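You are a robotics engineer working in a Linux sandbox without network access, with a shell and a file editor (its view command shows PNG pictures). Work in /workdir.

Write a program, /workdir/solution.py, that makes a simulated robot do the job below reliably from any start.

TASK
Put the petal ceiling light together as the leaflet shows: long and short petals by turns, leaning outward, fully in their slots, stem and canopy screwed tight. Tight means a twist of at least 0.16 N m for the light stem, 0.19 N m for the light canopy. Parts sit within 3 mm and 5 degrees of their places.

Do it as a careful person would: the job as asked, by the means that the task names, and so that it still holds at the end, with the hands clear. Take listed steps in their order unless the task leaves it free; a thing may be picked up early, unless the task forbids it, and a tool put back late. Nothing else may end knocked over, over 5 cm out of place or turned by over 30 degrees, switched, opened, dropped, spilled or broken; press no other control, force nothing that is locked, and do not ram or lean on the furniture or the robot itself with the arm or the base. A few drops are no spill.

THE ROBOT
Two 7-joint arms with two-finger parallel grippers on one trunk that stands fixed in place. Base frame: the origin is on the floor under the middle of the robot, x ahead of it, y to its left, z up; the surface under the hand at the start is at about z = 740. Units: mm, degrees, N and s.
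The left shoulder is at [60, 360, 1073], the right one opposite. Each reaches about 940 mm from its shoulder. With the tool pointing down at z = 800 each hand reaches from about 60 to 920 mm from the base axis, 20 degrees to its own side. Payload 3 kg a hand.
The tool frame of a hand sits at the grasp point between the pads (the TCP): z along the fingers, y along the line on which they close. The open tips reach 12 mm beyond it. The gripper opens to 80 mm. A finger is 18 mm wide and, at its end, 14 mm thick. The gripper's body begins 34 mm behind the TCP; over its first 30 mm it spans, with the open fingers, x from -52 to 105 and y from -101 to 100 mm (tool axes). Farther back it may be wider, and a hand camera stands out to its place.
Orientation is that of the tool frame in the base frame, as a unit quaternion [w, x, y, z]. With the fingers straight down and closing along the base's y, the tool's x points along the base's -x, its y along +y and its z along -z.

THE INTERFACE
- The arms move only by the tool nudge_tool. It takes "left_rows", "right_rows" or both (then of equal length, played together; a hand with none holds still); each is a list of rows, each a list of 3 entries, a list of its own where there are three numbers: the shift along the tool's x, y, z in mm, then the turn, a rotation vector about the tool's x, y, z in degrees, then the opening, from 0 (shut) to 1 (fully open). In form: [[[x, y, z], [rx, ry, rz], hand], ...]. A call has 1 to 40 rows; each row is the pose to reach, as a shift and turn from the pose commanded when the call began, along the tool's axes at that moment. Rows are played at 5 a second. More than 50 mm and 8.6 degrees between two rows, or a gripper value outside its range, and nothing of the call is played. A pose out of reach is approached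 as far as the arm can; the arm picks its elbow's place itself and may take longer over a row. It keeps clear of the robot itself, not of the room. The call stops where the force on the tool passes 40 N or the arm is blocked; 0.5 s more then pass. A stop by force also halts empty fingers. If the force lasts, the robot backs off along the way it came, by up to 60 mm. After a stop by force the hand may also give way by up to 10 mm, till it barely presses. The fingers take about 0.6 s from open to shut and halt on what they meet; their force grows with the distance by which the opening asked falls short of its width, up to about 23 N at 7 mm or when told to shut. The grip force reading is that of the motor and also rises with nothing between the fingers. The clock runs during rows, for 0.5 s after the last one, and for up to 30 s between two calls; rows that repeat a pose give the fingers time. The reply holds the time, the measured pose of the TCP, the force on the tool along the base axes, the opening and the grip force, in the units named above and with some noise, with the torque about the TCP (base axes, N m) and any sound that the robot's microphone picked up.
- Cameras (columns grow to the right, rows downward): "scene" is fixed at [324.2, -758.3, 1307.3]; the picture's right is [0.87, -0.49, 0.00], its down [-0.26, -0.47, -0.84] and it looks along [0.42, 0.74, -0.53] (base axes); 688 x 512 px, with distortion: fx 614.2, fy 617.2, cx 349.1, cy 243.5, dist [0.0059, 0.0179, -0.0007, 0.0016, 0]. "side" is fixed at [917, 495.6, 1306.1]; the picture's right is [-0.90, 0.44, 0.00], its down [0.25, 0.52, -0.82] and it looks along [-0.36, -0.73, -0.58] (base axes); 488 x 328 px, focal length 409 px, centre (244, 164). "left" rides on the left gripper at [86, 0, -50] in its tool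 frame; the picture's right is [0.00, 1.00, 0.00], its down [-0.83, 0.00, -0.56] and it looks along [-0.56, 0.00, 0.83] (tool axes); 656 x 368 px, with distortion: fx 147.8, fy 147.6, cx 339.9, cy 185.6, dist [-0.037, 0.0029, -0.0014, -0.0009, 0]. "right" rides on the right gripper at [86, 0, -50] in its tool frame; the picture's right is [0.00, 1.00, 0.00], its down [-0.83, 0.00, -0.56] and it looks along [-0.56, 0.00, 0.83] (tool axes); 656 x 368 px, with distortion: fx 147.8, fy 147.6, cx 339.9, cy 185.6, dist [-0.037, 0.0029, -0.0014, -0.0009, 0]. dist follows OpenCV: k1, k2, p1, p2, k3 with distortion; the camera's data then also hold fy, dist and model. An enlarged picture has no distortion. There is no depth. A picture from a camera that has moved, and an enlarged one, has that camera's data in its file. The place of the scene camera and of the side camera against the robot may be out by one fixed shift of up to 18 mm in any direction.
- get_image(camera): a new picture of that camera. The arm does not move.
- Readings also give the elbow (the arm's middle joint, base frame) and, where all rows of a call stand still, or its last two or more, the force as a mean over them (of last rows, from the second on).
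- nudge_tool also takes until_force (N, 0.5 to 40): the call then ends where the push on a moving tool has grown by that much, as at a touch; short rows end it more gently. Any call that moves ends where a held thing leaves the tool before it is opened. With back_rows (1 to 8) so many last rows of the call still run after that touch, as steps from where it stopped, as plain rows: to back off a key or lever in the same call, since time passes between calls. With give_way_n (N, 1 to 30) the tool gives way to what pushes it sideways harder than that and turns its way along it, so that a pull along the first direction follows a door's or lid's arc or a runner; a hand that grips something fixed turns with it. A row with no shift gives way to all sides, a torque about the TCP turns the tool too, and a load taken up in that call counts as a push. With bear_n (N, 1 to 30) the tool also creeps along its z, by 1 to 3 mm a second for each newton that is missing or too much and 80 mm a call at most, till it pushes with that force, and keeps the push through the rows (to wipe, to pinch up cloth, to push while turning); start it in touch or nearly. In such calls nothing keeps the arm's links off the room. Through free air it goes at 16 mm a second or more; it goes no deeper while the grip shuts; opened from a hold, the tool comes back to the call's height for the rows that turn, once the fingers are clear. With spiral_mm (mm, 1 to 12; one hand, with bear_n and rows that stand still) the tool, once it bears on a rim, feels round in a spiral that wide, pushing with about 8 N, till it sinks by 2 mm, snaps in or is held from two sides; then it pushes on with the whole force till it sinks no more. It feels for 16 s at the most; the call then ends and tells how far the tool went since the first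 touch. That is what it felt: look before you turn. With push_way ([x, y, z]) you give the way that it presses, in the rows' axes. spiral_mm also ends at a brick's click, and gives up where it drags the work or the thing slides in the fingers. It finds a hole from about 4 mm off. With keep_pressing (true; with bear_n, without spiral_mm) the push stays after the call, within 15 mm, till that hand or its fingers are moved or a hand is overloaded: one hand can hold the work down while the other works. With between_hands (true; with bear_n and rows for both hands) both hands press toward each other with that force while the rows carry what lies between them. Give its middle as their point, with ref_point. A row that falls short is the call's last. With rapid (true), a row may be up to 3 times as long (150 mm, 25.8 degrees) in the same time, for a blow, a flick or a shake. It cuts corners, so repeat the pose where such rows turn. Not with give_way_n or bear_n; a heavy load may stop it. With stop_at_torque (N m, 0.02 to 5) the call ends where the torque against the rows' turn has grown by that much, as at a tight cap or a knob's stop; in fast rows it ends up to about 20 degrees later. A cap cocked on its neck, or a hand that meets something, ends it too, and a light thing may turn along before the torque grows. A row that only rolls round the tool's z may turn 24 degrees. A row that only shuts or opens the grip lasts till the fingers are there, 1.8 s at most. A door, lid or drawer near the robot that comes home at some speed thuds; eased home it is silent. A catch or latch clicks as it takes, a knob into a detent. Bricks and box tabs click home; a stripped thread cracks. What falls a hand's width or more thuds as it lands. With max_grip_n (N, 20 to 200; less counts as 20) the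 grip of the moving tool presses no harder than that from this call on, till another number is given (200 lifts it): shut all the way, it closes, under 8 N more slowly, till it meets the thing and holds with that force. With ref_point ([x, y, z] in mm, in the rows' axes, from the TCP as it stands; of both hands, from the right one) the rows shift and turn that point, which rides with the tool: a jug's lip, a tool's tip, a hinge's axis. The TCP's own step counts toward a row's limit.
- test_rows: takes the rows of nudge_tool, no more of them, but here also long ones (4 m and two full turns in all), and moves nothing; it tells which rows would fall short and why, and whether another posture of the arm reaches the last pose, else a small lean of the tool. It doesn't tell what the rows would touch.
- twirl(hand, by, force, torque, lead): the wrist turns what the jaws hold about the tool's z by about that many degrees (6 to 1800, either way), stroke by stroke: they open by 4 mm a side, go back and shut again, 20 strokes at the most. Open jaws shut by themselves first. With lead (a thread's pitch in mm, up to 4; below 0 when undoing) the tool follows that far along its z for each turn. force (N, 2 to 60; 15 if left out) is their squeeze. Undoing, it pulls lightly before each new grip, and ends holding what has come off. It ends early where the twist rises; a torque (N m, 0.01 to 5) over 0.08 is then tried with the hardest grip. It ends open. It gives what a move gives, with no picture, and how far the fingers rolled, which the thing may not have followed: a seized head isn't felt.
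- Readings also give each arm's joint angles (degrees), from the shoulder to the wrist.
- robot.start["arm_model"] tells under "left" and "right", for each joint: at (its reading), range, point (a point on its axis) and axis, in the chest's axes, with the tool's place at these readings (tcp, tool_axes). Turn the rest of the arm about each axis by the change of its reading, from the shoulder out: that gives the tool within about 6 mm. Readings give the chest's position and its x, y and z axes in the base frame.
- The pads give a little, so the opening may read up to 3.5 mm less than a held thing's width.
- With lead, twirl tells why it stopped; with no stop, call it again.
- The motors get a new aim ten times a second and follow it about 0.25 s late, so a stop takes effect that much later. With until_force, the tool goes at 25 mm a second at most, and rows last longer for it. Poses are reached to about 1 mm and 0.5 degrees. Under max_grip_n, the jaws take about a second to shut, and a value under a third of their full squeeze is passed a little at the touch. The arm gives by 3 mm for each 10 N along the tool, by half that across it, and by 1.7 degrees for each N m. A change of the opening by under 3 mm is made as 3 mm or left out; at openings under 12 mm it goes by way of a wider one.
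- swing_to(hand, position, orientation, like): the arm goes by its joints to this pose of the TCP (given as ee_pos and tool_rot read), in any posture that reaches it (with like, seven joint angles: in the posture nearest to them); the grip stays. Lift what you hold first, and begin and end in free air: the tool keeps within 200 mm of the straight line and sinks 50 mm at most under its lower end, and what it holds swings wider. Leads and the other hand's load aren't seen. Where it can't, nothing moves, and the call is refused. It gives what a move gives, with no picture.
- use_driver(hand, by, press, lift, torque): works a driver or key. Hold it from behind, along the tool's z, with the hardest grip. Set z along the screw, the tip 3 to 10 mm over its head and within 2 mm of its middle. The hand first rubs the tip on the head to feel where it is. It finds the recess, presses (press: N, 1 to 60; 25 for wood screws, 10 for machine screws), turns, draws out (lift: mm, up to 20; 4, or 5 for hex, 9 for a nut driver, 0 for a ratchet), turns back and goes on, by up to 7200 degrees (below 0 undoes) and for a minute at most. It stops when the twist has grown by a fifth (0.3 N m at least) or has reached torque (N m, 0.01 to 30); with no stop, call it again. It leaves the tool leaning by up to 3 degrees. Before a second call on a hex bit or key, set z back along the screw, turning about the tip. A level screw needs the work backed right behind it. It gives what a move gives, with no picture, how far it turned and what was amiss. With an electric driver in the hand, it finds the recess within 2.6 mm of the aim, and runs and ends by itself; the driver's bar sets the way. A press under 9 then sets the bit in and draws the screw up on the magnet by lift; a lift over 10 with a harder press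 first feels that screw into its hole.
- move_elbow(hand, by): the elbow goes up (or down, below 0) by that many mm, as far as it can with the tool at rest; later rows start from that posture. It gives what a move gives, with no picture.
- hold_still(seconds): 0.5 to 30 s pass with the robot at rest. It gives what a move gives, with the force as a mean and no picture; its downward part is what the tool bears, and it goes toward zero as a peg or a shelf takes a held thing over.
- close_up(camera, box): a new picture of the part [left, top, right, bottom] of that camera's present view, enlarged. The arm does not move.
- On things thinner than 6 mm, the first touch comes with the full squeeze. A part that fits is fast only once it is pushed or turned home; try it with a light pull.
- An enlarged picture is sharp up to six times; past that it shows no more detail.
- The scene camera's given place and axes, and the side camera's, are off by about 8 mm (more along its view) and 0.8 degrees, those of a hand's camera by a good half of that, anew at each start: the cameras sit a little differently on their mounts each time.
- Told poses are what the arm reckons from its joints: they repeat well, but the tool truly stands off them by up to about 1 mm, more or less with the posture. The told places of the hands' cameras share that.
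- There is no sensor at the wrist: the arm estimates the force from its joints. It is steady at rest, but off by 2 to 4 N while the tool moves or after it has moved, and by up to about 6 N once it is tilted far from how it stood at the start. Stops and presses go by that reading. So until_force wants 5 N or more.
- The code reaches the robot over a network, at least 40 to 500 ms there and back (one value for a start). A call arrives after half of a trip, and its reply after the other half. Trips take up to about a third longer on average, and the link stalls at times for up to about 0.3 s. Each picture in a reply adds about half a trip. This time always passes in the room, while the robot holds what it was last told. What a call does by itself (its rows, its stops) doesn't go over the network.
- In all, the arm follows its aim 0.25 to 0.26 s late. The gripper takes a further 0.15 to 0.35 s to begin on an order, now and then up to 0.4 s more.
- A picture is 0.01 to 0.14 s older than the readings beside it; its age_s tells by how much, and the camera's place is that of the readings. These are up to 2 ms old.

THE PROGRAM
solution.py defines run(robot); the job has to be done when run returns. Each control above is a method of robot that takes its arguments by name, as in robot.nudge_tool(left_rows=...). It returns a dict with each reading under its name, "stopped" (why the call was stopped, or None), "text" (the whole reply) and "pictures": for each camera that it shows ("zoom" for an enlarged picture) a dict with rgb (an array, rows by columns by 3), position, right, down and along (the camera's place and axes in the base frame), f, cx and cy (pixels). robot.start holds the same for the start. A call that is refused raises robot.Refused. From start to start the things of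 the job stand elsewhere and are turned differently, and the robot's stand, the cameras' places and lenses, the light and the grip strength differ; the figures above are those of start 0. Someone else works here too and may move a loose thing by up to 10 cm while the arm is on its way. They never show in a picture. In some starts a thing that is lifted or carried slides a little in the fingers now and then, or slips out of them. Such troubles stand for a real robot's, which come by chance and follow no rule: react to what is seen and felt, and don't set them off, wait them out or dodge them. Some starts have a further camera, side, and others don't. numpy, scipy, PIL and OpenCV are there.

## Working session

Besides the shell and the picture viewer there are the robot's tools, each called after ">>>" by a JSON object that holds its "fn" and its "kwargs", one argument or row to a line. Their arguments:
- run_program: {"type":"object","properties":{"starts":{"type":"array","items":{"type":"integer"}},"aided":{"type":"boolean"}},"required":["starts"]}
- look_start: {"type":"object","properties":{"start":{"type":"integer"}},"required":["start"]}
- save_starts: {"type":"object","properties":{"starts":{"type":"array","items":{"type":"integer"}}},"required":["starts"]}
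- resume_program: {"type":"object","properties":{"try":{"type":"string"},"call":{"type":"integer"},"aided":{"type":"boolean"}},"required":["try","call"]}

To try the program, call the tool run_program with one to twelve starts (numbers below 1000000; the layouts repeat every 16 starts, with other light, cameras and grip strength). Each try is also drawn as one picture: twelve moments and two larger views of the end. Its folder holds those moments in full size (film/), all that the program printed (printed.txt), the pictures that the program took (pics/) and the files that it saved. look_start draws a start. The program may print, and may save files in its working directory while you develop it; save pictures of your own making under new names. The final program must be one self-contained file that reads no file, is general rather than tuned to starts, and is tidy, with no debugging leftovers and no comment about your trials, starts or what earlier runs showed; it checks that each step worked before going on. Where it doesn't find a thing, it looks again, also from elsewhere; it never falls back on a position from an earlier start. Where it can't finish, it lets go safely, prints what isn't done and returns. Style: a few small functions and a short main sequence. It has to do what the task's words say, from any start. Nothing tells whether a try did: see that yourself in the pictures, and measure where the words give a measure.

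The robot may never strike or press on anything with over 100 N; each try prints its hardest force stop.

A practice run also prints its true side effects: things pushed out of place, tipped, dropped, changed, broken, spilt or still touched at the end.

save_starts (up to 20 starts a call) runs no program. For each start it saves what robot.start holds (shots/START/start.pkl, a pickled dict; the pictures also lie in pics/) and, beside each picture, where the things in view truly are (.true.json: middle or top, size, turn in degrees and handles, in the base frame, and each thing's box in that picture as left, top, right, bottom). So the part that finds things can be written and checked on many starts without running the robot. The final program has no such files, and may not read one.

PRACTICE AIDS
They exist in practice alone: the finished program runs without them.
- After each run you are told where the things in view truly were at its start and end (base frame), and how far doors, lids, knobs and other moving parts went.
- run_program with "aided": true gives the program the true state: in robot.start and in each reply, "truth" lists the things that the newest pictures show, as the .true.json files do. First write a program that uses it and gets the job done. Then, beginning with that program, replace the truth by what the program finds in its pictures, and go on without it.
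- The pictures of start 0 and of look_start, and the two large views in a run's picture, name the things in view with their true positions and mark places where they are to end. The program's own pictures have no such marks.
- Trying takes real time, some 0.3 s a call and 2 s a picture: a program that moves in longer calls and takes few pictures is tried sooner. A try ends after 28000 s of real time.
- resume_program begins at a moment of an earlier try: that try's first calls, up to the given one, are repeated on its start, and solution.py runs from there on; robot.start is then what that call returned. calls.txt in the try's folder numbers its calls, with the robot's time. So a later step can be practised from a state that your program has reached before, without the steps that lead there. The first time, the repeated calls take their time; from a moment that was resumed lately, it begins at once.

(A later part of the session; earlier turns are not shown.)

```bash
cd /workdir; wc -l src/*.py; cat mk.sh
```

```text
   95 src/00_head.py
  150 src/05_shapes.py
  258 src/10_vision.py
  177 src/15_search.py
   48 src/20_kinematics.py
   64 src/25_room.py
  196 src/30_arm.py
  145 src/35_looking.py
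  118 src/40_grasps.py
  235 src/45_handling.py
  106 src/50_main.py
 1592 total
#!/bin/sh
cd /workdir; cat src/*.py > solution.py; [ "$1" = final ] || cat dev/wrap.py >> solution.py; python3 -m py_compile solution.py && wc -l solution.py
```

```bash
cd /workdir; cat src/00_head.py src/05_shapes.py src/10_vision.py
```

```text
"""Put the petal ceiling light together: ring, short petals, long petals, stem, canopy.

The parts are found by fitting their shapes to the outlines in the hand cameras' pictures.
Poses are 4 x 4 matrices in the base frame; lengths are in mm and angles in degrees.
"""
import collections
import contextlib
import copy
import functools
import itertools

import cv2
import numpy as np
from scipy import ndimage
from scipy.spatial import cKDTree
from scipy.spatial.transform import Rotation

TABLE = 740.0
HANDS = ("right", "left")
ARM_RADIUS = 72.0
APPROACH, HOVER = 60.0, 35.0
PITCH, PRESS = 1.25, 8.0
UP = np.array([0.0, 0.0, 1.0])


class Trouble(Exception):
    """A step did not work out."""


class Lost(Trouble):
    """The table is not as it was thought to be."""


# ---------------------------------------------------------------- geometry

def pose(place=(0, 0, 0), axes=None):
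    out = np.eye(4)
    out[:3, 3] = place
    if axes is not None:
        out[:3, :3] = axes
    return out


def shift(x=0.0, y=0.0, z=0.0):
    return pose((x, y, z))


def turn(x=0.0, y=0.0, z=0.0):
    """The pose that turns by a rotation vector."""
    return pose(axes=cv2.Rodrigues(np.radians([x, y, z], dtype=float))[0])


def twist(of):
    """Shift and rotation vector of a pose."""
    return np.r_[of[:3, 3], Rotation.from_matrix(of[:3, :3]).as_rotvec(degrees=True)]


def untwist(six):
    return shift(*six[:3]) @ turn(*six[3:6])


def inverse(of):
    return np.linalg.inv(of)


def moved(by, points):
    return np.asarray(points) @ np.swapaxes(by[..., :3, :3], -1, -2) + (
        by[:3, 3] if by.ndim == 2 else by[..., None, :3, 3])


def length(vectors):
    return np.linalg.norm(vectors, axis=-1)


def unit(vectors):
    vectors = np.asarray(vectors, float)
    return vectors / (length(vectors)[..., None] + 1e-12)


def tool_pose(place, along, closing):
    """The tool at a place, fingers along one direction, closing as near as may be along another."""
    z = unit(along)
    x = unit(np.cross(closing, z))
    return pose(place, np.c_[x, np.cross(z, x), z])


def downward(yaw=0.0, pitch=0.0):
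    """Fingers down; with yaw 0 the camera looks ahead, and pitch swings the fingers that way."""
    return turn(z=yaw) @ turn(y=180 - pitch)


def ramp(value, zero, one):
    return np.clip((value - zero) / (one - zero), 0, 1)


# ---------------------------------------------------------------- shapes of the things

class Shape:
    """A body lofted through cross sections, with points along its edges and on its skin.

    `marks` are closed lines on upward faces (slots, holes, rims) that show in pictures too.
    """

    def __init__(self, name, colour, sections, marks=(), spacing=2.5):
        self.name, self.colour = name, colour
        self.sections = np.array(sections, float)
        rings, corners = self.sections.shape[:2]
        self.vertices = self.sections.reshape(-1, 3)
        self.middle = (self.vertices.min(0) + self.vertices.max(0)) / 2
        self.radius = length(self.vertices - self.middle).max()
        index = np.arange(rings * corners).reshape(rings, corners)
        beside = np.roll(index, -1, 1)
        quads = np.stack([index[:-1], beside[:-1], beside[1:], index[1:]], -1).reshape(-1, 4)
        self.faces = list(quads) + [index[0, ::-1], index[-1]]
        self.normals = np.array([unit(np.cross(corners, np.roll(corners, -1, 0)).sum(0))
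                                 for corners in (self.vertices[face] for face in self.faces)])
        self.edges = self._edge_points(spacing)
        self.marks = self._mark_points(marks, spacing)
        skin = np.vstack([polygon_points(self.vertices[face], spacing) for face in self.faces])
        self.skin = thinned(skin, spacing)
        self.probe = thinned(skin, 7)

    def _edge_points(self, spacing):
        """Rows of: point, direction, and the normals of the two faces that meet there."""
        normals = {}
        for face, normal in zip(self.faces, self.normals):
            for ends in zip(face, np.roll(face, -1)):
                normals.setdefault(tuple(sorted(ends)), []).append(normal)
        return np.array([[point, unit(self.vertices[b] - self.vertices[a]), *pair]
                         for (a, b), pair in normals.items()
                         for point in line_points(self.vertices[a], self.vertices[b], spacing)])

    @staticmethod
    def _mark_points(marks, spacing):
        return np.array([[point, unit(b - a)] for line in marks
                         for a, b in zip(line, np.roll(line, -1, 0))
                         for point in line_points(a, b, spacing)]).reshape(-1, 2, 3)


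def line_points(a, b, spacing):
    count = max(1, round(length(b - a) / spacing))
    return a + np.outer((np.arange(count) + 0.5) / count, b - a)


def polygon_points(corners, spacing):
    """Points all over a convex polygon."""
    middle = corners.mean(0)
    steps = int(length(corners - middle).max() / spacing) + 1
    rings = [middle + (corners - middle) * (k + 1) / steps for k in range(steps)]
    return np.vstack([corners] + [line_points(a, b, spacing) for ring in rings[::-1]
                                  for a, b in zip(ring, np.roll(ring, -1, 0))])


def thinned(points, cell):
    _, first = np.unique(np.floor(points / cell).astype(int), axis=0, return_index=True)
    return points[first]


def circle(radius, height, corners=36):
    angle = np.arange(corners) * 2 * np.pi / corners
    return np.c_[radius * np.cos(angle), radius * np.sin(angle), np.full(corners, height)]


def oblong(thick, wide, height=0.0):
    return np.array([[u * thick / 2, v * wide / 2, height]
                     for u, v in ((1, -1), (1, 1), (-1, 1), (-1, -1))])


def block_shape(name, colour, size, spacing=4.0):
    return Shape(name, colour, [oblong(*size[:2]), oblong(*size)], spacing=spacing)


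def round_shape(name, colour, outline, marks=()):
    return Shape(name, colour, [circle(r, z) for r, z in outline], marks)


def petal_shape(name, colour, blade):
    """Origin at the root of the tab, z up along the tab, x the way the blade leans.

    `blade` lists x, z and width where its facets meet.
    """
    spine = np.array([(0, 0, TAB_WIDTH)] + blade, float)
    slope = np.degrees(np.arctan2(*np.diff(spine[:, :2], axis=0).T))
    slope = np.r_[(slope[:-1] + slope[1:]) / 2, slope[-1]]
    sections = [oblong(1.7, 11, -TAB_LENGTH), oblong(3, TAB_WIDTH, 1.5 - TAB_LENGTH),
                oblong(3, TAB_WIDTH)]
    sections += [moved(shift(x, 0, z) @ turn(y=lean), oblong(1.0, width))
                 for (x, z, width), lean in zip(blade, slope)]
    shape = Shape(name, colour, sections)
    shape.spine = np.vstack([(0, -TAB_LENGTH, TAB_WIDTH), spine])
    return shape


TAB_WIDTH, TAB_LENGTH = 13.0, 20.3
HUB_TOP, POST_TOP, RING_HEIGHT, STEM_HEIGHT, CANOPY_HEIGHT = 26.0, 64.0, 30.0, 138.0, 36.0
SLOTS = [turn(z=36 * k) @ shift(40, 0, HUB_TOP) for k in range(10)]

SHORT = petal_shape("short petal", "copper", [
    (5.3, 5.06, 20.16), (19.66, 15.83, 26.3), (33.83, 30.7, 34.37), (43.82, 49.94, 39.25),
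    (47.32, 67.85, 34.27), (48.23, 83.92, 6.5)])
LONG = petal_shape("long petal", "brass", [
    (6.57, 7.1, 19.06), (27.5, 23.25, 32.06), (47.32, 44.1, 41.94), (61.11, 71.0, 48.0),
    (65.91, 95.8, 42.05), (67.02, 118.0, 7.5)])
PETALS = (SHORT, LONG)
HUB = round_shape("hub", "brass", [(52, 8), (52, HUB_TOP)],
                  [moved(slot, oblong(3.5, 13.6)) for slot in SLOTS] + [circle(52, HUB_TOP)])
POST = round_shape("post", "brass", [(4, HUB_TOP), (4, POST_TOP)])
RING = round_shape("ring", "white", [(24, 0), (24, RING_HEIGHT)],
                   [circle(4.5, RING_HEIGHT, 16), circle(24, RING_HEIGHT)])
STEM = round_shape("stem", "brass", [(11, 0), (11, 18), (9.4, 20), (9.4, 98), (11, 100), (11, 130),
                                     (3.7, 130.1), (3.7, STEM_HEIGHT)])
CANOPY = round_shape("canopy", "canopy", [(16, 0), (16, 15), (28, 20), (28, CANOPY_HEIGHT)],
                     [circle(26, CANOPY_HEIGHT), circle(4, CANOPY_HEIGHT, 16)])
RACK = block_shape("rack", "wood", (300, 91, 22))
BOARD = block_shape("board", "wood", (240, 64, 8))
LEAFLET = Shape("leaflet", "white", [oblong(4, 410) + (2, 0, 0), oblong(4, 410, 257) + (156.5, 0, 0)], spacing=6)
FOOT = Shape("leaflet's foot", "white", [oblong(160, 410, z) + (82, 0, 0) for z in (0, 4)], spacing=6)

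# The parts in the leaflet's order, how far each goes into its seat, and where the round ones sit.
PARTS = {RING: 1, SHORT: 5, LONG: 5, STEM: 1, CANOPY: 1}
SCREWED = (STEM, CANOPY)
ENTRY = {RING: POST_TOP - HUB_TOP, SHORT: 16.0, LONG: 16.0, STEM: 9.0, CANOPY: 9.0}
SEAT_HEIGHT = {RING: HUB_TOP, STEM: HUB_TOP + RING_HEIGHT, CANOPY: HUB_TOP + RING_HEIGHT + 130}

# Parts of a hand in its tool frame, as ranges of x, y and z; a finger's y counts from its pad.
FINGER = [((-9, 9), (0, 15), (4, 12)), ((-9.5, 9.5), (0, 18), (-4, 4)), ((-10, 10), (0, 21), (-13, -4)),
          ((-10.5, 10.5), (0, 26), (-34, -13))]
PALM = [((-20, 20), (-102, 102), (-60, -34)), ((-28, 28), (-102, 102), (-130, -60)),
        ((-52, -20), (-16, 16), (-80, -40)), ((20, 106), (-13, 13), (-90, -43)), ((-48, 48), (-48, 48), (-290, -90))]


def box_shape(ranges):
    (left, right), (near, far), heights = ranges
    middle = ((left + right) / 2, (near + far) / 2, 0)
    return Shape("hand", None, [oblong(right - left, far - near, z) + middle for z in heights], spacing=5)


FINGER_SHAPES, PALM_SHAPES = list(map(box_shape, FINGER)), list(map(box_shape, PALM))


def hand_solids(tool, gap):
    fingers = [(shape, tool @ turn(z=side) @ shift(y=gap / 2)) for shape in FINGER_SHAPES for side in (0, 180)]
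    return fingers + [(shape, tool) for shape in PALM_SHAPES]


# ---------------------------------------------------------------- pictures and outline fitting

class Camera:
    """What is learnt about a camera: its offset from the told place and the table's colour in it."""

    def __init__(self, name):
        self.name = name
        self.offset, self.learnt = np.eye(4), False
        self.table_colour = np.array([0.11, 0.28])

    def learn_table_colour(self, views):
        """Take the commonest colour in pictures of the table."""
        colours = np.vstack([view.chroma()[::4, ::4, :2].reshape(-1, 2) for view in views])
        self.table_colour = np.median(colours, 0)
        for width in (0.2, 0.1, 0.05, 0.05, 0.05):
            self.table_colour = colours[length(colours - self.table_colour) < width].mean(0)
        for view in views:
            view.maps.clear()


class View:
    """One undistorted picture. `nearness` is one over the depth of known things in it."""

    def __init__(self, camera, picture):
        self.camera, self.rgb = camera, picture["rgb"]
        self.told = told_pose(picture)
        self.focal = picture["f"]
        self.centre = np.array([picture["cx"], picture["cy"]]) - 0.5
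        self.nearness = np.zeros(self.rgb.shape[:2], np.float32)
        self.tone = cv2.GaussianBlur(np.sqrt(self.rgb.astype(np.float32)), (0, 0), 0.6)
        self.maps = {}

    @property
    def pose(self):
        return self.told @ self.camera.offset

    def depth(self, points):
        return (points - self.pose[:3, 3]) @ self.pose[:3, 2]

    def project(self, points):
        seen = moved(inverse(self.pose), points)
        return seen[..., :2] / np.maximum(seen[..., 2:], 1e-3) * self.focal + self.centre

    def at(self, image, pixels, outside=0):
        """The values of an image at the nearest pixels."""
        height, width = image.shape[:2]
        u, v = np.moveaxis(np.rint(np.clip(pixels, -1, 1e4)).astype(np.int32), -1, 0)
        values = image[np.clip(v, 0, height - 1), np.clip(u, 0, width - 1)]
        values[(u < 0) | (v < 0) | (u >= width) | (v >= height)] = outside
        return values

    def open_at(self, pixels, depth):
        return (self.at(self.nearness, pixels, 1) * np.maximum(depth - 2, 1) < 1) & (depth > 10)

    def shows(self, points):
        return self.open_at(self.project(points), self.depth(points))

    def silhouette(self, shape, where):
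        mask = np.zeros(self.nearness.shape, np.uint8)
        corners = moved(where, shape.vertices)
        if self.depth(corners).min() > 5:
            pixels = np.rint(self.project(corners) * 8).astype(np.int32)
            for face in shape.faces:
                cv2.fillConvexPoly(mask, pixels[face], 1, shift=3)
        return mask

    def among(self, solids):
        """This view, with (shape, pose) pairs that hide what lies behind them."""
        nearness, size = np.zeros_like(self.nearness), self.nearness.shape[::-1]
        for shape, where in solids:
            local = inverse(self.pose) @ where
            corners, pixels = moved(local, shape.vertices), self.project(moved(where, shape.vertices))
            for face, normal in zip(shape.faces, shape.normals @ local[:3, :3].T):
                distance = normal @ corners[face[0]]
                if distance > -0.5 or corners[face, 2].min() < 5:
                    continue
                low = np.maximum(pixels[face].min(0), 0).astype(int)
                high = np.minimum(pixels[face].max(0) + 2, size).astype(int)
                if (high > low).all():
                    u, v = ((np.arange(*span) - c) / self.focal for *span, c in zip(low, high, self.centre))
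                    mask = np.zeros((len(v), len(u)), np.uint8)
                    cv2.fillConvexPoly(mask, np.rint(pixels[face] - low).astype(np.int32), 1)
                    plane = (normal[0] * u + normal[1] * v[:, None] + normal[2]) / distance
                    patch = nearness[low[1]:high[1], low[0]:high[0]]
                    np.maximum(patch, np.minimum(plane, 1 / corners[face, 2].min()) * mask, out=patch)
        out = copy.copy(self)
        out.nearness = np.maximum(self.nearness, grown(nearness, 2))
        return out

    def without(self, solids):
        """This view, with all that is in line with these (shape, pose) pairs blanked out."""
        out = copy.copy(self)
        for shape, where in solids:
            out.nearness = np.maximum(out.nearness, grown(self.silhouette(shape, where), 4))
        return out

    def seen_from(self, frame):
        out = copy.copy(self)
        out.told = inverse(frame) @ self.told
        return out

    def chroma(self):
        """Log red/green, log green/blue and log green."""
        logs = np.log(cv2.GaussianBlur(self.rgb.astype(np.float32), (0, 0), 0.7) + 3)
        return np.dstack([logs[..., 0] - logs[..., 1], logs[..., 1] - logs[..., 2], logs[..., 1]])

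    def colour(self, name):
        """How much each pixel looks like a material, from 0 to 1."""
        if name not in self.maps:
            red, yellow, light = np.moveaxis(self.chroma() - np.r_[self.camera.table_colour, 0], -1, 0)
            self.maps[name] = COLOURS[name](red, yellow, light).astype(np.float32)
        return self.maps[name]


COLOURS = {
    "brass": lambda r, y, l: ramp(y - 0.5 * r, 0.36, 0.52) * ramp(r - 0.2 * y, 0.24, 0.14),
    "copper": lambda r, y, l: ramp(r, 0.2, 0.32) * ramp(r - 0.62 * y, 0.04, 0.16) * ramp(y - 0.3 * r, -0.15, -0.03),
    "wood": lambda r, y, l: ramp(r, 0.04, 0.08) * ramp(r, 0.3, 0.22) * ramp(y, 0.06, 0.13) * ramp(y, 0.62, 0.5),
    "canopy": lambda *pixel: np.maximum(COLOURS["brass"](*pixel), COLOURS["white"](*pixel)),
    "white": lambda r, y, l: ramp(y, -0.1, -0.18) * ramp(abs(r + 0.07), 0.16, 0.1) * ramp(l, 3.9, 4.3),
    "table": lambda r, y, l: ramp(r, 0.08, 0.04) * ramp(r, -0.15, -0.09) * ramp(y, -0.16, -0.1) * ramp(y, 0.36, 0.26),
}


def told_pose(picture):
    axes = np.array([picture["right"], picture["down"], picture["along"]]).T
    return pose(picture["position"], Rotation.from_matrix(axes).as_matrix())


def grown(mask, pixels):
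    return cv2.dilate(mask, np.ones((2 * pixels + 1,) * 2, np.uint8))


def outline(view, shape, where):
    """Points of the shape that should show as edges.

    Gives them with their outward normals across the line of sight, and which are on the silhouette.
    """
    eye = moved(inverse(where), view.pose[:3, 3])
    points, along, one, other = np.swapaxes(shape.edges, 0, 1)
    rim = ((points - eye) * one).sum(1) * ((points - eye) * other).sum(1) < 0
    points, normals = points[rim], unit(np.cross(along[rim], points[rim] - eye))
    normals *= np.sign((normals * (one + other)[rim]).sum(1))[:, None]
    just_outside = points + normals * (2.2 * length(points - eye) / view.focal)[:, None]
    rim = view.at(view.silhouette(shape, where), view.project(moved(where, just_outside))) == 0
    marks, along = np.swapaxes(shape.marks[shape.marks[:, 0, 2] < eye[2]], 0, 1)
    points = moved(where, np.vstack([points[rim], marks]))
    normals = np.vstack([normals[rim], unit(np.cross(along, marks - eye))]) @ where[:3, :3].T
    on_rim = np.arange(len(points)) < rim.sum()
    shown = view.shows(points)
    return points[shown], normals[shown], on_rim[shown]


def find_edges(view, shape, where, reach):
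    """Search across the outline for the picture's edges.

    Gives points, normals, the way to the edge in mm, the edge's strength (0 to 1) and mm per pixel.
    """
    points, normals, on_rim = outline(view, shape, where)
    if len(points) == 0:
        return points, normals, np.zeros(0), np.zeros(0), np.zeros(0)
    pixels = view.project(points)
    across = view.project(points + 0.1 * normals) - pixels
    pixel_size = 0.1 / length(across)
    across = unit(across)
    half = int(np.clip(reach / np.median(pixel_size), 2, 40) * 2)
    steps = np.arange(-half - 4, half + 5) * 0.5
    lines = pixels[:, None] + across[:, None] * steps[:, None]
    sideways = (across[:, ::-1] * [1, -1])[:, None]

    def profile(image):
        return sum(cv2.remap(image, (lines + k * sideways).astype(np.float32), None, cv2.INTER_LINEAR,
                             borderMode=cv2.BORDER_REPLICATE) for k in (-1, 0, 1)) / 3

    tone, material = profile(view.tone), profile(view.colour(shape.colour))
    contrast = length(tone[:, 6:-2] - tone[:, 2:-6])
    likely = (0.1 + 0.9 * material[:, :-8]) * (1 - 0.7 * material[:, 8:])
    likely[~on_rim] = 1
    likely *= view.open_at(lines[:, 4:-4], view.depth(points)[:, None] - 3)
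    peak = contrast >= ndimage.maximum_filter1d(contrast, 3, axis=1)
    peak[:, [0, -1]] = False
    score = np.tanh(contrast / 1.5) * likely * peak
    best = np.clip((score * (1 - 0.5 * (steps[4:-4] * 2 / half) ** 2)).argmax(1), 1, 2 * half - 1)
    rows = np.arange(len(best))
    before, top, after = (contrast[rows, best + k] for k in (-1, 0, 1))
    between = np.clip(0.5 * (after - before) / (2 * top - before - after + 1e-6), -0.5, 0.5)
    way = (steps[best + 4] + 0.5 * between) * pixel_size
    return points, normals, way, ramp(score[rows, best], 0.08, 0.4), pixel_size


def motion_rows(points, normals, frame):
    """How far each point moves along its normal for each small shift and turn of a frame."""
    points, normals = moved(inverse(frame), points), normals @ frame[:3, :3]
    return np.c_[normals, np.radians(np.cross(points, normals))]


def robust_step(rows, way, weight, noise, reach, so_far, leeway):
    """Least squares that ignores stray edges and keeps within about `leeway` of the first guess."""
    stiffness = 1 / np.square(leeway)
    step = np.zeros(len(leeway))
    for width in reach * np.array([1, 0.6, 0.4, 0.25, 0.25]):
        trust = weight / noise ** 2 / (1 + ((rows @ step - way) / np.maximum(width, noise)) ** 2) ** 2
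        step = np.linalg.solve((rows.T * trust) @ rows + np.diag(stiffness),
                               (rows.T * trust) @ way - stiffness * so_far)
    return step


SURE = 0.85
FREE = (20, 20, 20, 20, 20, 20)
UPRIGHT = (20, 20, 1, 0.001, 0.001, 20)
LEVEL = (20, 20, 0.05, 0.001, 0.001, 20)
FIXED = (0.001,) * 6


def fit(shape, guess, views, reaches=(4, 2, 1, 0.6), leeway=FREE, about=None):
    """Move the shape till its outline lies on the pictures' edges.

    Gives its pose and the share of its outline that does. `leeway` holds in the frame `about`.
    """
    about = shift(*shape.middle) if about is None else about
    where, support = guess, 0.0
    for reach in reaches:
        found = [find_edges(view, shape, where, reach) for view in views]
        if sum(len(edges[0]) for edges in found) < 20:
            return guess, 0.0
        points, normals, way, strength, pixel_size = map(np.concatenate, zip(*found))
        rows = motion_rows(points, normals, where @ about)
        so_far = twist(inverse(guess @ about) @ where @ about)
        step = robust_step(rows, way, strength, 0.1 + pixel_size, reach, so_far, leeway)
        where = where @ about @ untwist(step) @ inverse(about)
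        support = np.mean(strength * (abs(rows @ step - way) < 0.25 + 0.9 * pixel_size))
    return where, support


def best_fit(shape, guesses, views, leeway=FREE):
    """Fit from several guesses, till one is sure."""
    best = guesses[0], 0.0
    for guess in guesses:
        best = max(best, fit(shape, guess, views, (8, 6, 4, 3, 2, 1.2), leeway), key=lambda result: result[1])
        if best[1] > SURE:
            break
    return best


def calibrate(camera, hub, views, reaches):
    """Learn the camera's offset from views of the hub from several sides; gives the hub's pose."""
    hub, leeway = shift(z=TABLE - hub[2, 3]) @ hub, (20, 20, 0.001, 0.001, 0.001, 20, 4, 4, 4, 0.5, 0.5, 0.5)
    for reach in reaches:
        found = [find_edges(view, HUB, hub, reach) for view in views]
        rows = np.vstack([np.c_[motion_rows(*edges[:2], hub), -motion_rows(*edges[:2], view.pose)]
                          for view, edges in zip(views, found)])
        _, _, way, strength, pixel_size = map(np.concatenate, zip(*found))
        so_far = np.r_[np.zeros(6), twist(camera.offset)]
        step = robust_step(rows, way, strength / 30, 0.1 + pixel_size, reach, so_far, leeway)
        hub, camera.offset = hub @ untwist(step[:6]), camera.offset @ untwist(step[6:])
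    return hub
```

```bash
cd /workdir; cat src/15_search.py src/20_kinematics.py src/25_room.py
```

```text
# ---------------------------------------------------------------- searching the table

class Votes:
    """For each cell over the table, up to a height, the share of the views that show a colour there."""

    def __init__(self, views, images, height, cell=4.0):
        low = self.low = np.array([295, -700, TABLE + 2])
        self.cell = cell
        size = np.ceil(((1040, 780, TABLE + height) - low) / cell).astype(int) + 1
        total, self.count = np.zeros((2, size[2], size[0], size[1]), np.float32)
        rows, columns = np.ogrid[:size[0], :size[1]]
        for view, image in zip(views, images):
            lens = pose(axes=[[view.focal, 0, view.centre[0]], [0, view.focal, view.centre[1]], [0, 0, 1]])
            layers = np.dstack([image, 1 - view.nearness]).astype(np.float32)
            for level in range(size[2]):
                plane = [[0, cell, low[0]], [cell, 0, low[1]], [0, 0, low[2] + level * cell], [0, 0, 1]]
                warp = (lens @ inverse(view.pose))[:3] @ plane
                seen = cv2.warpPerspective(layers, warp, (size[1], size[0]), flags=cv2.WARP_INVERSE_MAP)
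                depth = (warp[2, 0] * columns + warp[2, 2]).astype(np.float32) + np.float32(warp[2, 1] * rows)
                shown = ((1 - seen[..., 1]) * (depth - cell) < 1) & (depth > 20)
                total[level] += seen[..., 0] * shown
                self.count[level] += shown
        self.count = np.moveaxis(self.count, 0, 2)
        self.share = np.ascontiguousarray((np.moveaxis(total, 0, 2) + 0.15) / (self.count + 0.4))
        self.share[[0, -1]] = self.share[:, [0, -1]] = self.share[..., -1] = 0

    def places(self, cells):
        return np.argwhere(cells) * self.cell + self.low

    def mean_at(self, poses, points, share):
        """The mean share at the points of a body, for many poses of it."""
        cells = (moved(poses.astype(np.float32), np.float32(points)) - np.float32(self.low)) / self.cell + 0.5
        index = np.ravel_multi_index(np.moveaxis(cells.astype(np.int32), -1, 0), share.shape, mode="clip")
        return (share.ravel()[index] * (cells[..., 2] > -1)).mean(-1)


def spread_out(points, count):
    """So many of the points, as far from each other as may be."""
    chosen, distance = [], length(points - points.mean(0))
    for _ in range(count):
        chosen.append(points[distance.argmax()])
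        distance = np.minimum(distance if len(chosen) > 1 else np.inf, length(points - chosen[-1]))
    return np.array(chosen)


def many_poses(places, rotations):
    out = np.tile(np.eye(4), (len(places), 1, 1))
    out[:, :3, 3], out[:, :3, :3] = places, rotations.as_matrix()
    return out


def probes(shape, height):
    """Points on the shape and points just off its sharp edges, up to a height."""
    points, _, one, other = np.swapaxes(shape.edges, 0, 1)
    around = (points + 8 * unit(one + other))[((one * other).sum(1) < 0.7) & (points[:, 2] < height)]
    around[:, 2] = np.maximum(around[:, 2], shape.skin[:, 2].min())
    return spread_out(shape.skin[shape.skin[:, 2] < height], 70), spread_out(around, 50)


def local_best(poses, scores, centre, count):
    """Which poses are among the `count` best in their neighbourhood, best first."""
    order = np.argsort(-scores)
    cells = np.floor(moved(poses[order], centre[None])[:, 0, :2] / 40) @ (1, 1000)
    rank = np.tril(cells[:, None] == cells, -1).sum(1)
    return order[(rank < count) & (scores[order] > 0.1)]


def likely_poses(shape, votes, stances):
    """Poses at which the shape fills cells of its colour and ends where they end, best first.

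    `stances` are the ways it may stand on the table; with none it may lie any way.
    """
    inside, around = probes(shape, (votes.share.shape[2] - 3) * votes.cell if stances else np.inf)
    seeds, centre = thinned(votes.places(votes.share > 0.65), 14), inside.mean(0)
    if stances:
        seeds, stances = thinned(seeds * (1, 1, 0), 14) + TABLE * UP, np.array(stances)
        spread = np.array([8, 8, 1, 0, 0, 4 * (len(stances) > 3)])
    else:
        anchor = shape.skin[length(shape.skin - centre).argmin()]
        stances = many_poses(np.zeros((1200, 3)), Rotation.random(1200, random_state=0)) @ shift(*-anchor)
        spread = np.array([6, 6, 6, 12, 12, 12])
    if len(seeds) == 0:
        return []
    random = np.random.default_rng(0)
    seeds, blurred = random.permutation(seeds)[:2000], ndimage.gaussian_filter(ndimage.maximum_filter(votes.share, 3), 1)
    scores = np.array([votes.mean_at(shift(*seed) @ stances, inside[:20], blurred) for seed in seeds])
    poses = np.array([shift(*seed) @ stances[k] for seed, row in zip(seeds, scores) for k in np.argsort(-row)[:2]])
    for size in np.geomspace(1, 0.15, 12):
        steps = random.normal(size=(20, 6)) * spread * size * (np.arange(20) > 0)[:, None]
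        steps = many_poses(steps[:, :3], Rotation.from_rotvec(steps[:, 3:], degrees=True))
        trials = poses[:, None] @ (shift(*centre) @ steps @ shift(*-centre))
        scores = votes.mean_at(trials, inside, votes.share) - 0.6 * votes.mean_at(trials, around, votes.share)
        poses = trials[np.arange(len(trials)), scores.argmax(1)]
        poses = poses[local_best(poses, scores.max(1), centre, 8 + 30 * size ** 2)]
    return list(poses)


def apart(shape, one, other):
    """How far two poses of a shape differ, on average over its skin."""
    points = shape.skin[::max(1, len(shape.skin) // 100)]
    return cKDTree(moved(one, shape.skin)).query(moved(other, points))[0].mean()


def best_views(views, shape, where, count):
    points = moved(where, shape.skin[::10])
    worth = [view.shows(points).mean() * view.focal / length(points - view.pose[:3, 3]).mean() for view in views]
    return [views[k] for k in np.argsort(worth)[::-1][:count] if worth[k] > 0]


def fill(shape, where, views):
    """How much of the shape shows in its own colour, counted in whole views."""
    points = moved(where, shape.skin[::max(1, len(shape.skin) // 150)])
    return sum(np.mean(view.at(view.colour(shape.colour), view.project(points)) * view.shows(points)) for view in views)


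def look_alikes(shape):
    """Changes of a pose that leave much of the outline as it was."""
    if shape is HUB:
        return [turn(z=angle) for angle in range(0, 36, 9)]
    if shape is LEAFLET:
        return [shift(y=step) for step in sorted(range(-98, 99, 14), key=abs)]
    if shape not in PETALS:
        return [shift(z=step) for step in (0, -8, 8)]
    middle = shape.skin.mean(0)
    chord, *others = np.linalg.svd(shape.skin - middle, full_matrices=False)[2]
    turns = [chord * angle for angle in (0, 180, 35, -35, 145, -145)] + [axis * 180 for axis in others]
    return [shift(*middle) @ turn(*by) @ shift(*-middle) for by in turns]


def fit_likeliest(shape, poses, views, leeway):
    """Fit the first pose and its rivals at that place; gives the result and the poses elsewhere."""
    middles = moved(np.array(poses), shape.middle[None])[:, 0]
    near, rivals = length(middles - middles[0]) < 0.5 * shape.radius, []
    for where in itertools.compress(poses, near):
        if len(rivals) < 5 and all(apart(shape, where, rival) > 2.5 for rival in rivals):
            rivals.append(where)
    views = best_views(views, shape, poses[0], 6)
    where, support = best_fit(shape, rivals, views, leeway)
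    where, support = best_fit(shape, [where @ change for change in look_alikes(shape)], views, leeway)
    return where, support, list(itertools.compress(poses, ~near))


def search(shape, views, count, height, stances=None):
    """Up to `count` poses of a shape below a height. Each find is blanked out, so that it counts once."""
    found, doubtful, before = [], [], -1

    def shows(where):
        return fill(shape, where, best_views(views, shape, where, 5)) > min(1, (80 / shape.radius) ** 2)

    while before < len(found) < count:
        before = len(found)
        poses = likely_poses(shape, Votes(views, [view.colour(shape.colour) for view in views], height), stances)
        for _ in range(count - before + 3):
            if poses and len(found) < count:
                where, support, poses = fit_likeliest(shape, poses, views, UPRIGHT if stances else FREE)
                if support > 0.55 and shows(where):
                    found.append(where)
                    views = [view.without([(shape, where)]) for view in views]
                    poses = list(filter(shows, poses))
                elif support > 0.35:
                    doubtful.append((support, where))
    for _, where in sorted(doubtful, key=lambda pair: -pair[0]):
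        if len(found) < count and shows(where):
            found.append(where)
            views = [view.without([(shape, where)]) for view in views]
    return found


def find_clutter(views):
    """Points that fill whatever else stands on the table, in views with the known things blanked out."""
    votes = Votes(views, [1 - view.colour("table") for view in views], 200, cell=5)
    filled = (votes.share > 0.8) & (votes.count >= 2)
    filled = ndimage.binary_opening(filled, np.ones((2, 2, 1)))
    filled[..., 0] = filled[..., 1]
    return votes.places(np.logical_and.accumulate(filled, axis=2))


# ---------------------------------------------------------------- what the arms can reach

class Kinematics:
    """Forward and inverse kinematics of one arm, for many poses at once."""

    REST = np.array([10.0, 15.0, 5.0, 110.0, 0.0, 55.0])
    MARGIN = np.array([[10, 10, 10, 38, 10, 8, 6], [10, 10, 10, 8, 10, 8, 6]])

    def __init__(self, model, chest):
        self.at = np.array(model["at"])
        self.points = moved(chest, model["point"])
        self.axes = unit(model["axis"]) @ chest[:3, :3].T
        self.tool = chest @ pose(model["tcp"], Rotation.from_matrix(np.transpose(model["tool_axes"])).as_matrix())
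        self.low, self.high = np.transpose(model["range"]) + self.MARGIN * [[1], [-1]]

    def forward(self, joints):
        """The tool's poses, and the points and axes of the joints."""
        total, points, axes = np.tile(np.eye(4), (len(joints), 1, 1)), [], []
        for point, axis, angles in zip(self.points, self.axes, np.radians(joints - self.at).T):
            points.append(total[:, :3, :3] @ point + total[:, :3, 3])
            axes.append(total[:, :3, :3] @ axis)
            cross, step = np.cross(np.eye(3), axis), np.tile(np.eye(4), (len(joints), 1, 1))
            step[:, :3, :3] += np.multiply.outer(np.sin(angles), cross)
            step[:, :3, :3] += np.multiply.outer(1 - np.cos(angles), cross @ cross)
            step[:, :3, 3] = point - step[:, :3, :3] @ point
            total = total @ step
        return total @ self.tool, np.stack(points, 1), np.stack(axes, 1)

    def solve(self, goals):
        """Joint angles near the rest posture for tool poses, and which poses are within reach."""
        goals = np.reshape(goals, (-1, 4, 4))
        joints = np.tile(np.r_[self.REST, 0], (len(goals), 1))
        for pull in np.r_[np.full(14, 0.3), np.zeros(5)]:
            tools, points, axes = self.forward(joints)
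            error = np.c_[goals[:, :3, 3] - tools[:, :3, 3], 200 * (goals[:, :3, 2] - tools[:, :3, 2])]
            rates = np.radians(np.dstack([np.cross(axes, tools[:, None, :3, 3] - points),
                                          200 * np.cross(axes, tools[:, None, :3, 2])]))[:, :6]
            gram = rates @ np.swapaxes(rates, 1, 2) + 0.03 * np.eye(6)
            wanted = rates @ error[..., None] + 0.03 * pull * (self.REST - joints[:, :6])[..., None]
            step = np.linalg.solve(gram, wanted)[..., 0]
            step *= 25 / np.maximum(25, abs(step).max(1, keepdims=True))
            joints[:, :6] = np.clip(joints[:, :6] + step, self.low[:6], self.high[:6])
        across = np.einsum("nij,ni->nj", tools[:, :3, :2], goals[:, :3, 0])
        roll = np.degrees(np.arctan2(across[:, 1], across[:, 0])) * np.sign(self.axes[6] @ self.tool[:3, 2])
        joints[:, 6] = (roll - self.low[6]) % 360 + self.low[6]
        return joints, (length(error) < 2) & (joints[:, 6] < self.high[6])


# ---------------------------------------------------------------- room for the hands

def hand_boxes(gap):
    """Low and high corners of the hand's parts; the wider ones get a margin."""
    boxes = np.array(FINGER + PALM, float) + np.outer([0, 0, 0, 0, 3, 4, 4, 4, 8], (-1, 1))[:, None]
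    boxes[:len(FINGER), 1] += gap / 2
    return boxes[..., 0], boxes[..., 1]


def hand_room(tool, gap, points):
    """How far a hand is from the nearest of the points, up to 25 mm."""
    low, high = hand_boxes(gap)
    local = (points - tool[:3, 3]) @ tool[:3, :3]
    local[:, 1] = abs(local[:, 1])
    local = local[(local < (135, 135, 37)).all(1) & (local[:, 0] > -85)]
    return np.maximum(low[:, None] - local, local - high[:, None]).max(2).min(initial=25)


def hand_height(tool, gap):
    """How far the lowest point of a hand is above the table."""
    up = tool[2, :3] * (1, -np.sign(tool[2, 1]), 1)
    return tool[2, 3] + np.minimum(*(corners * up for corners in hand_boxes(gap))).sum(1).min() - TABLE


def arm_balls(kinematics, joints):
    """Middles of balls that fill the wrist and the forearm, for many postures."""
    points = kinematics.forward(joints)[1]
    elbow, wrist, last = points[:, 3:4], points[:, 4:5], points[:, 6:]
    return np.concatenate([last, wrist + np.linspace(0, 1, 6)[:, None] * (elbow - wrist)], 1)


def arm_skin(kinematics, joints, tool, gap):
    """Points on a hand and its forearm."""
    ball = ARM_RADIUS * Rotation.random(60, random_state=0).as_matrix()[:, 0]
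    links = arm_balls(kinematics, joints[None])[0][:, None] + ball
    return np.vstack([skin_of(hand_solids(tool, gap)), links.reshape(-1, 3)])


def skin_of(solids):
    return np.vstack([np.zeros((0, 3))] + [moved(where, shape.skin) for shape, where in solids])


class Obstacles:
    """The table and points above it that an arm has to keep clear of."""

    def __init__(self, points):
        self.points, self.tree = points, cKDTree(points, balanced_tree=False)

    def near(self, place, radius):
        return self.points[length(self.points - place) < radius]

    def room_at(self, points, most=25):
        """How far the points are from the nearest obstacle."""
        distances = self.tree.query(points, distance_upper_bound=most)[0]
        return np.minimum(distances, points[..., 2] - TABLE).min(-1, initial=most)

    def room_for(self, kinematics, joints, tools, gap):
        """How far a hand and its arm are from the nearest obstacle, for many poses."""
        places = tools[:, :3, 3]
        points = self.near(places.mean(0), 320 + length(places - places.mean(0)).max())
        hand = [min(hand_room(tool, gap, points), hand_height(tool, gap)) for tool in tools]
        return np.minimum(hand, self.room_at(arm_balls(kinematics, joints), ARM_RADIUS + 25) - ARM_RADIUS)
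```

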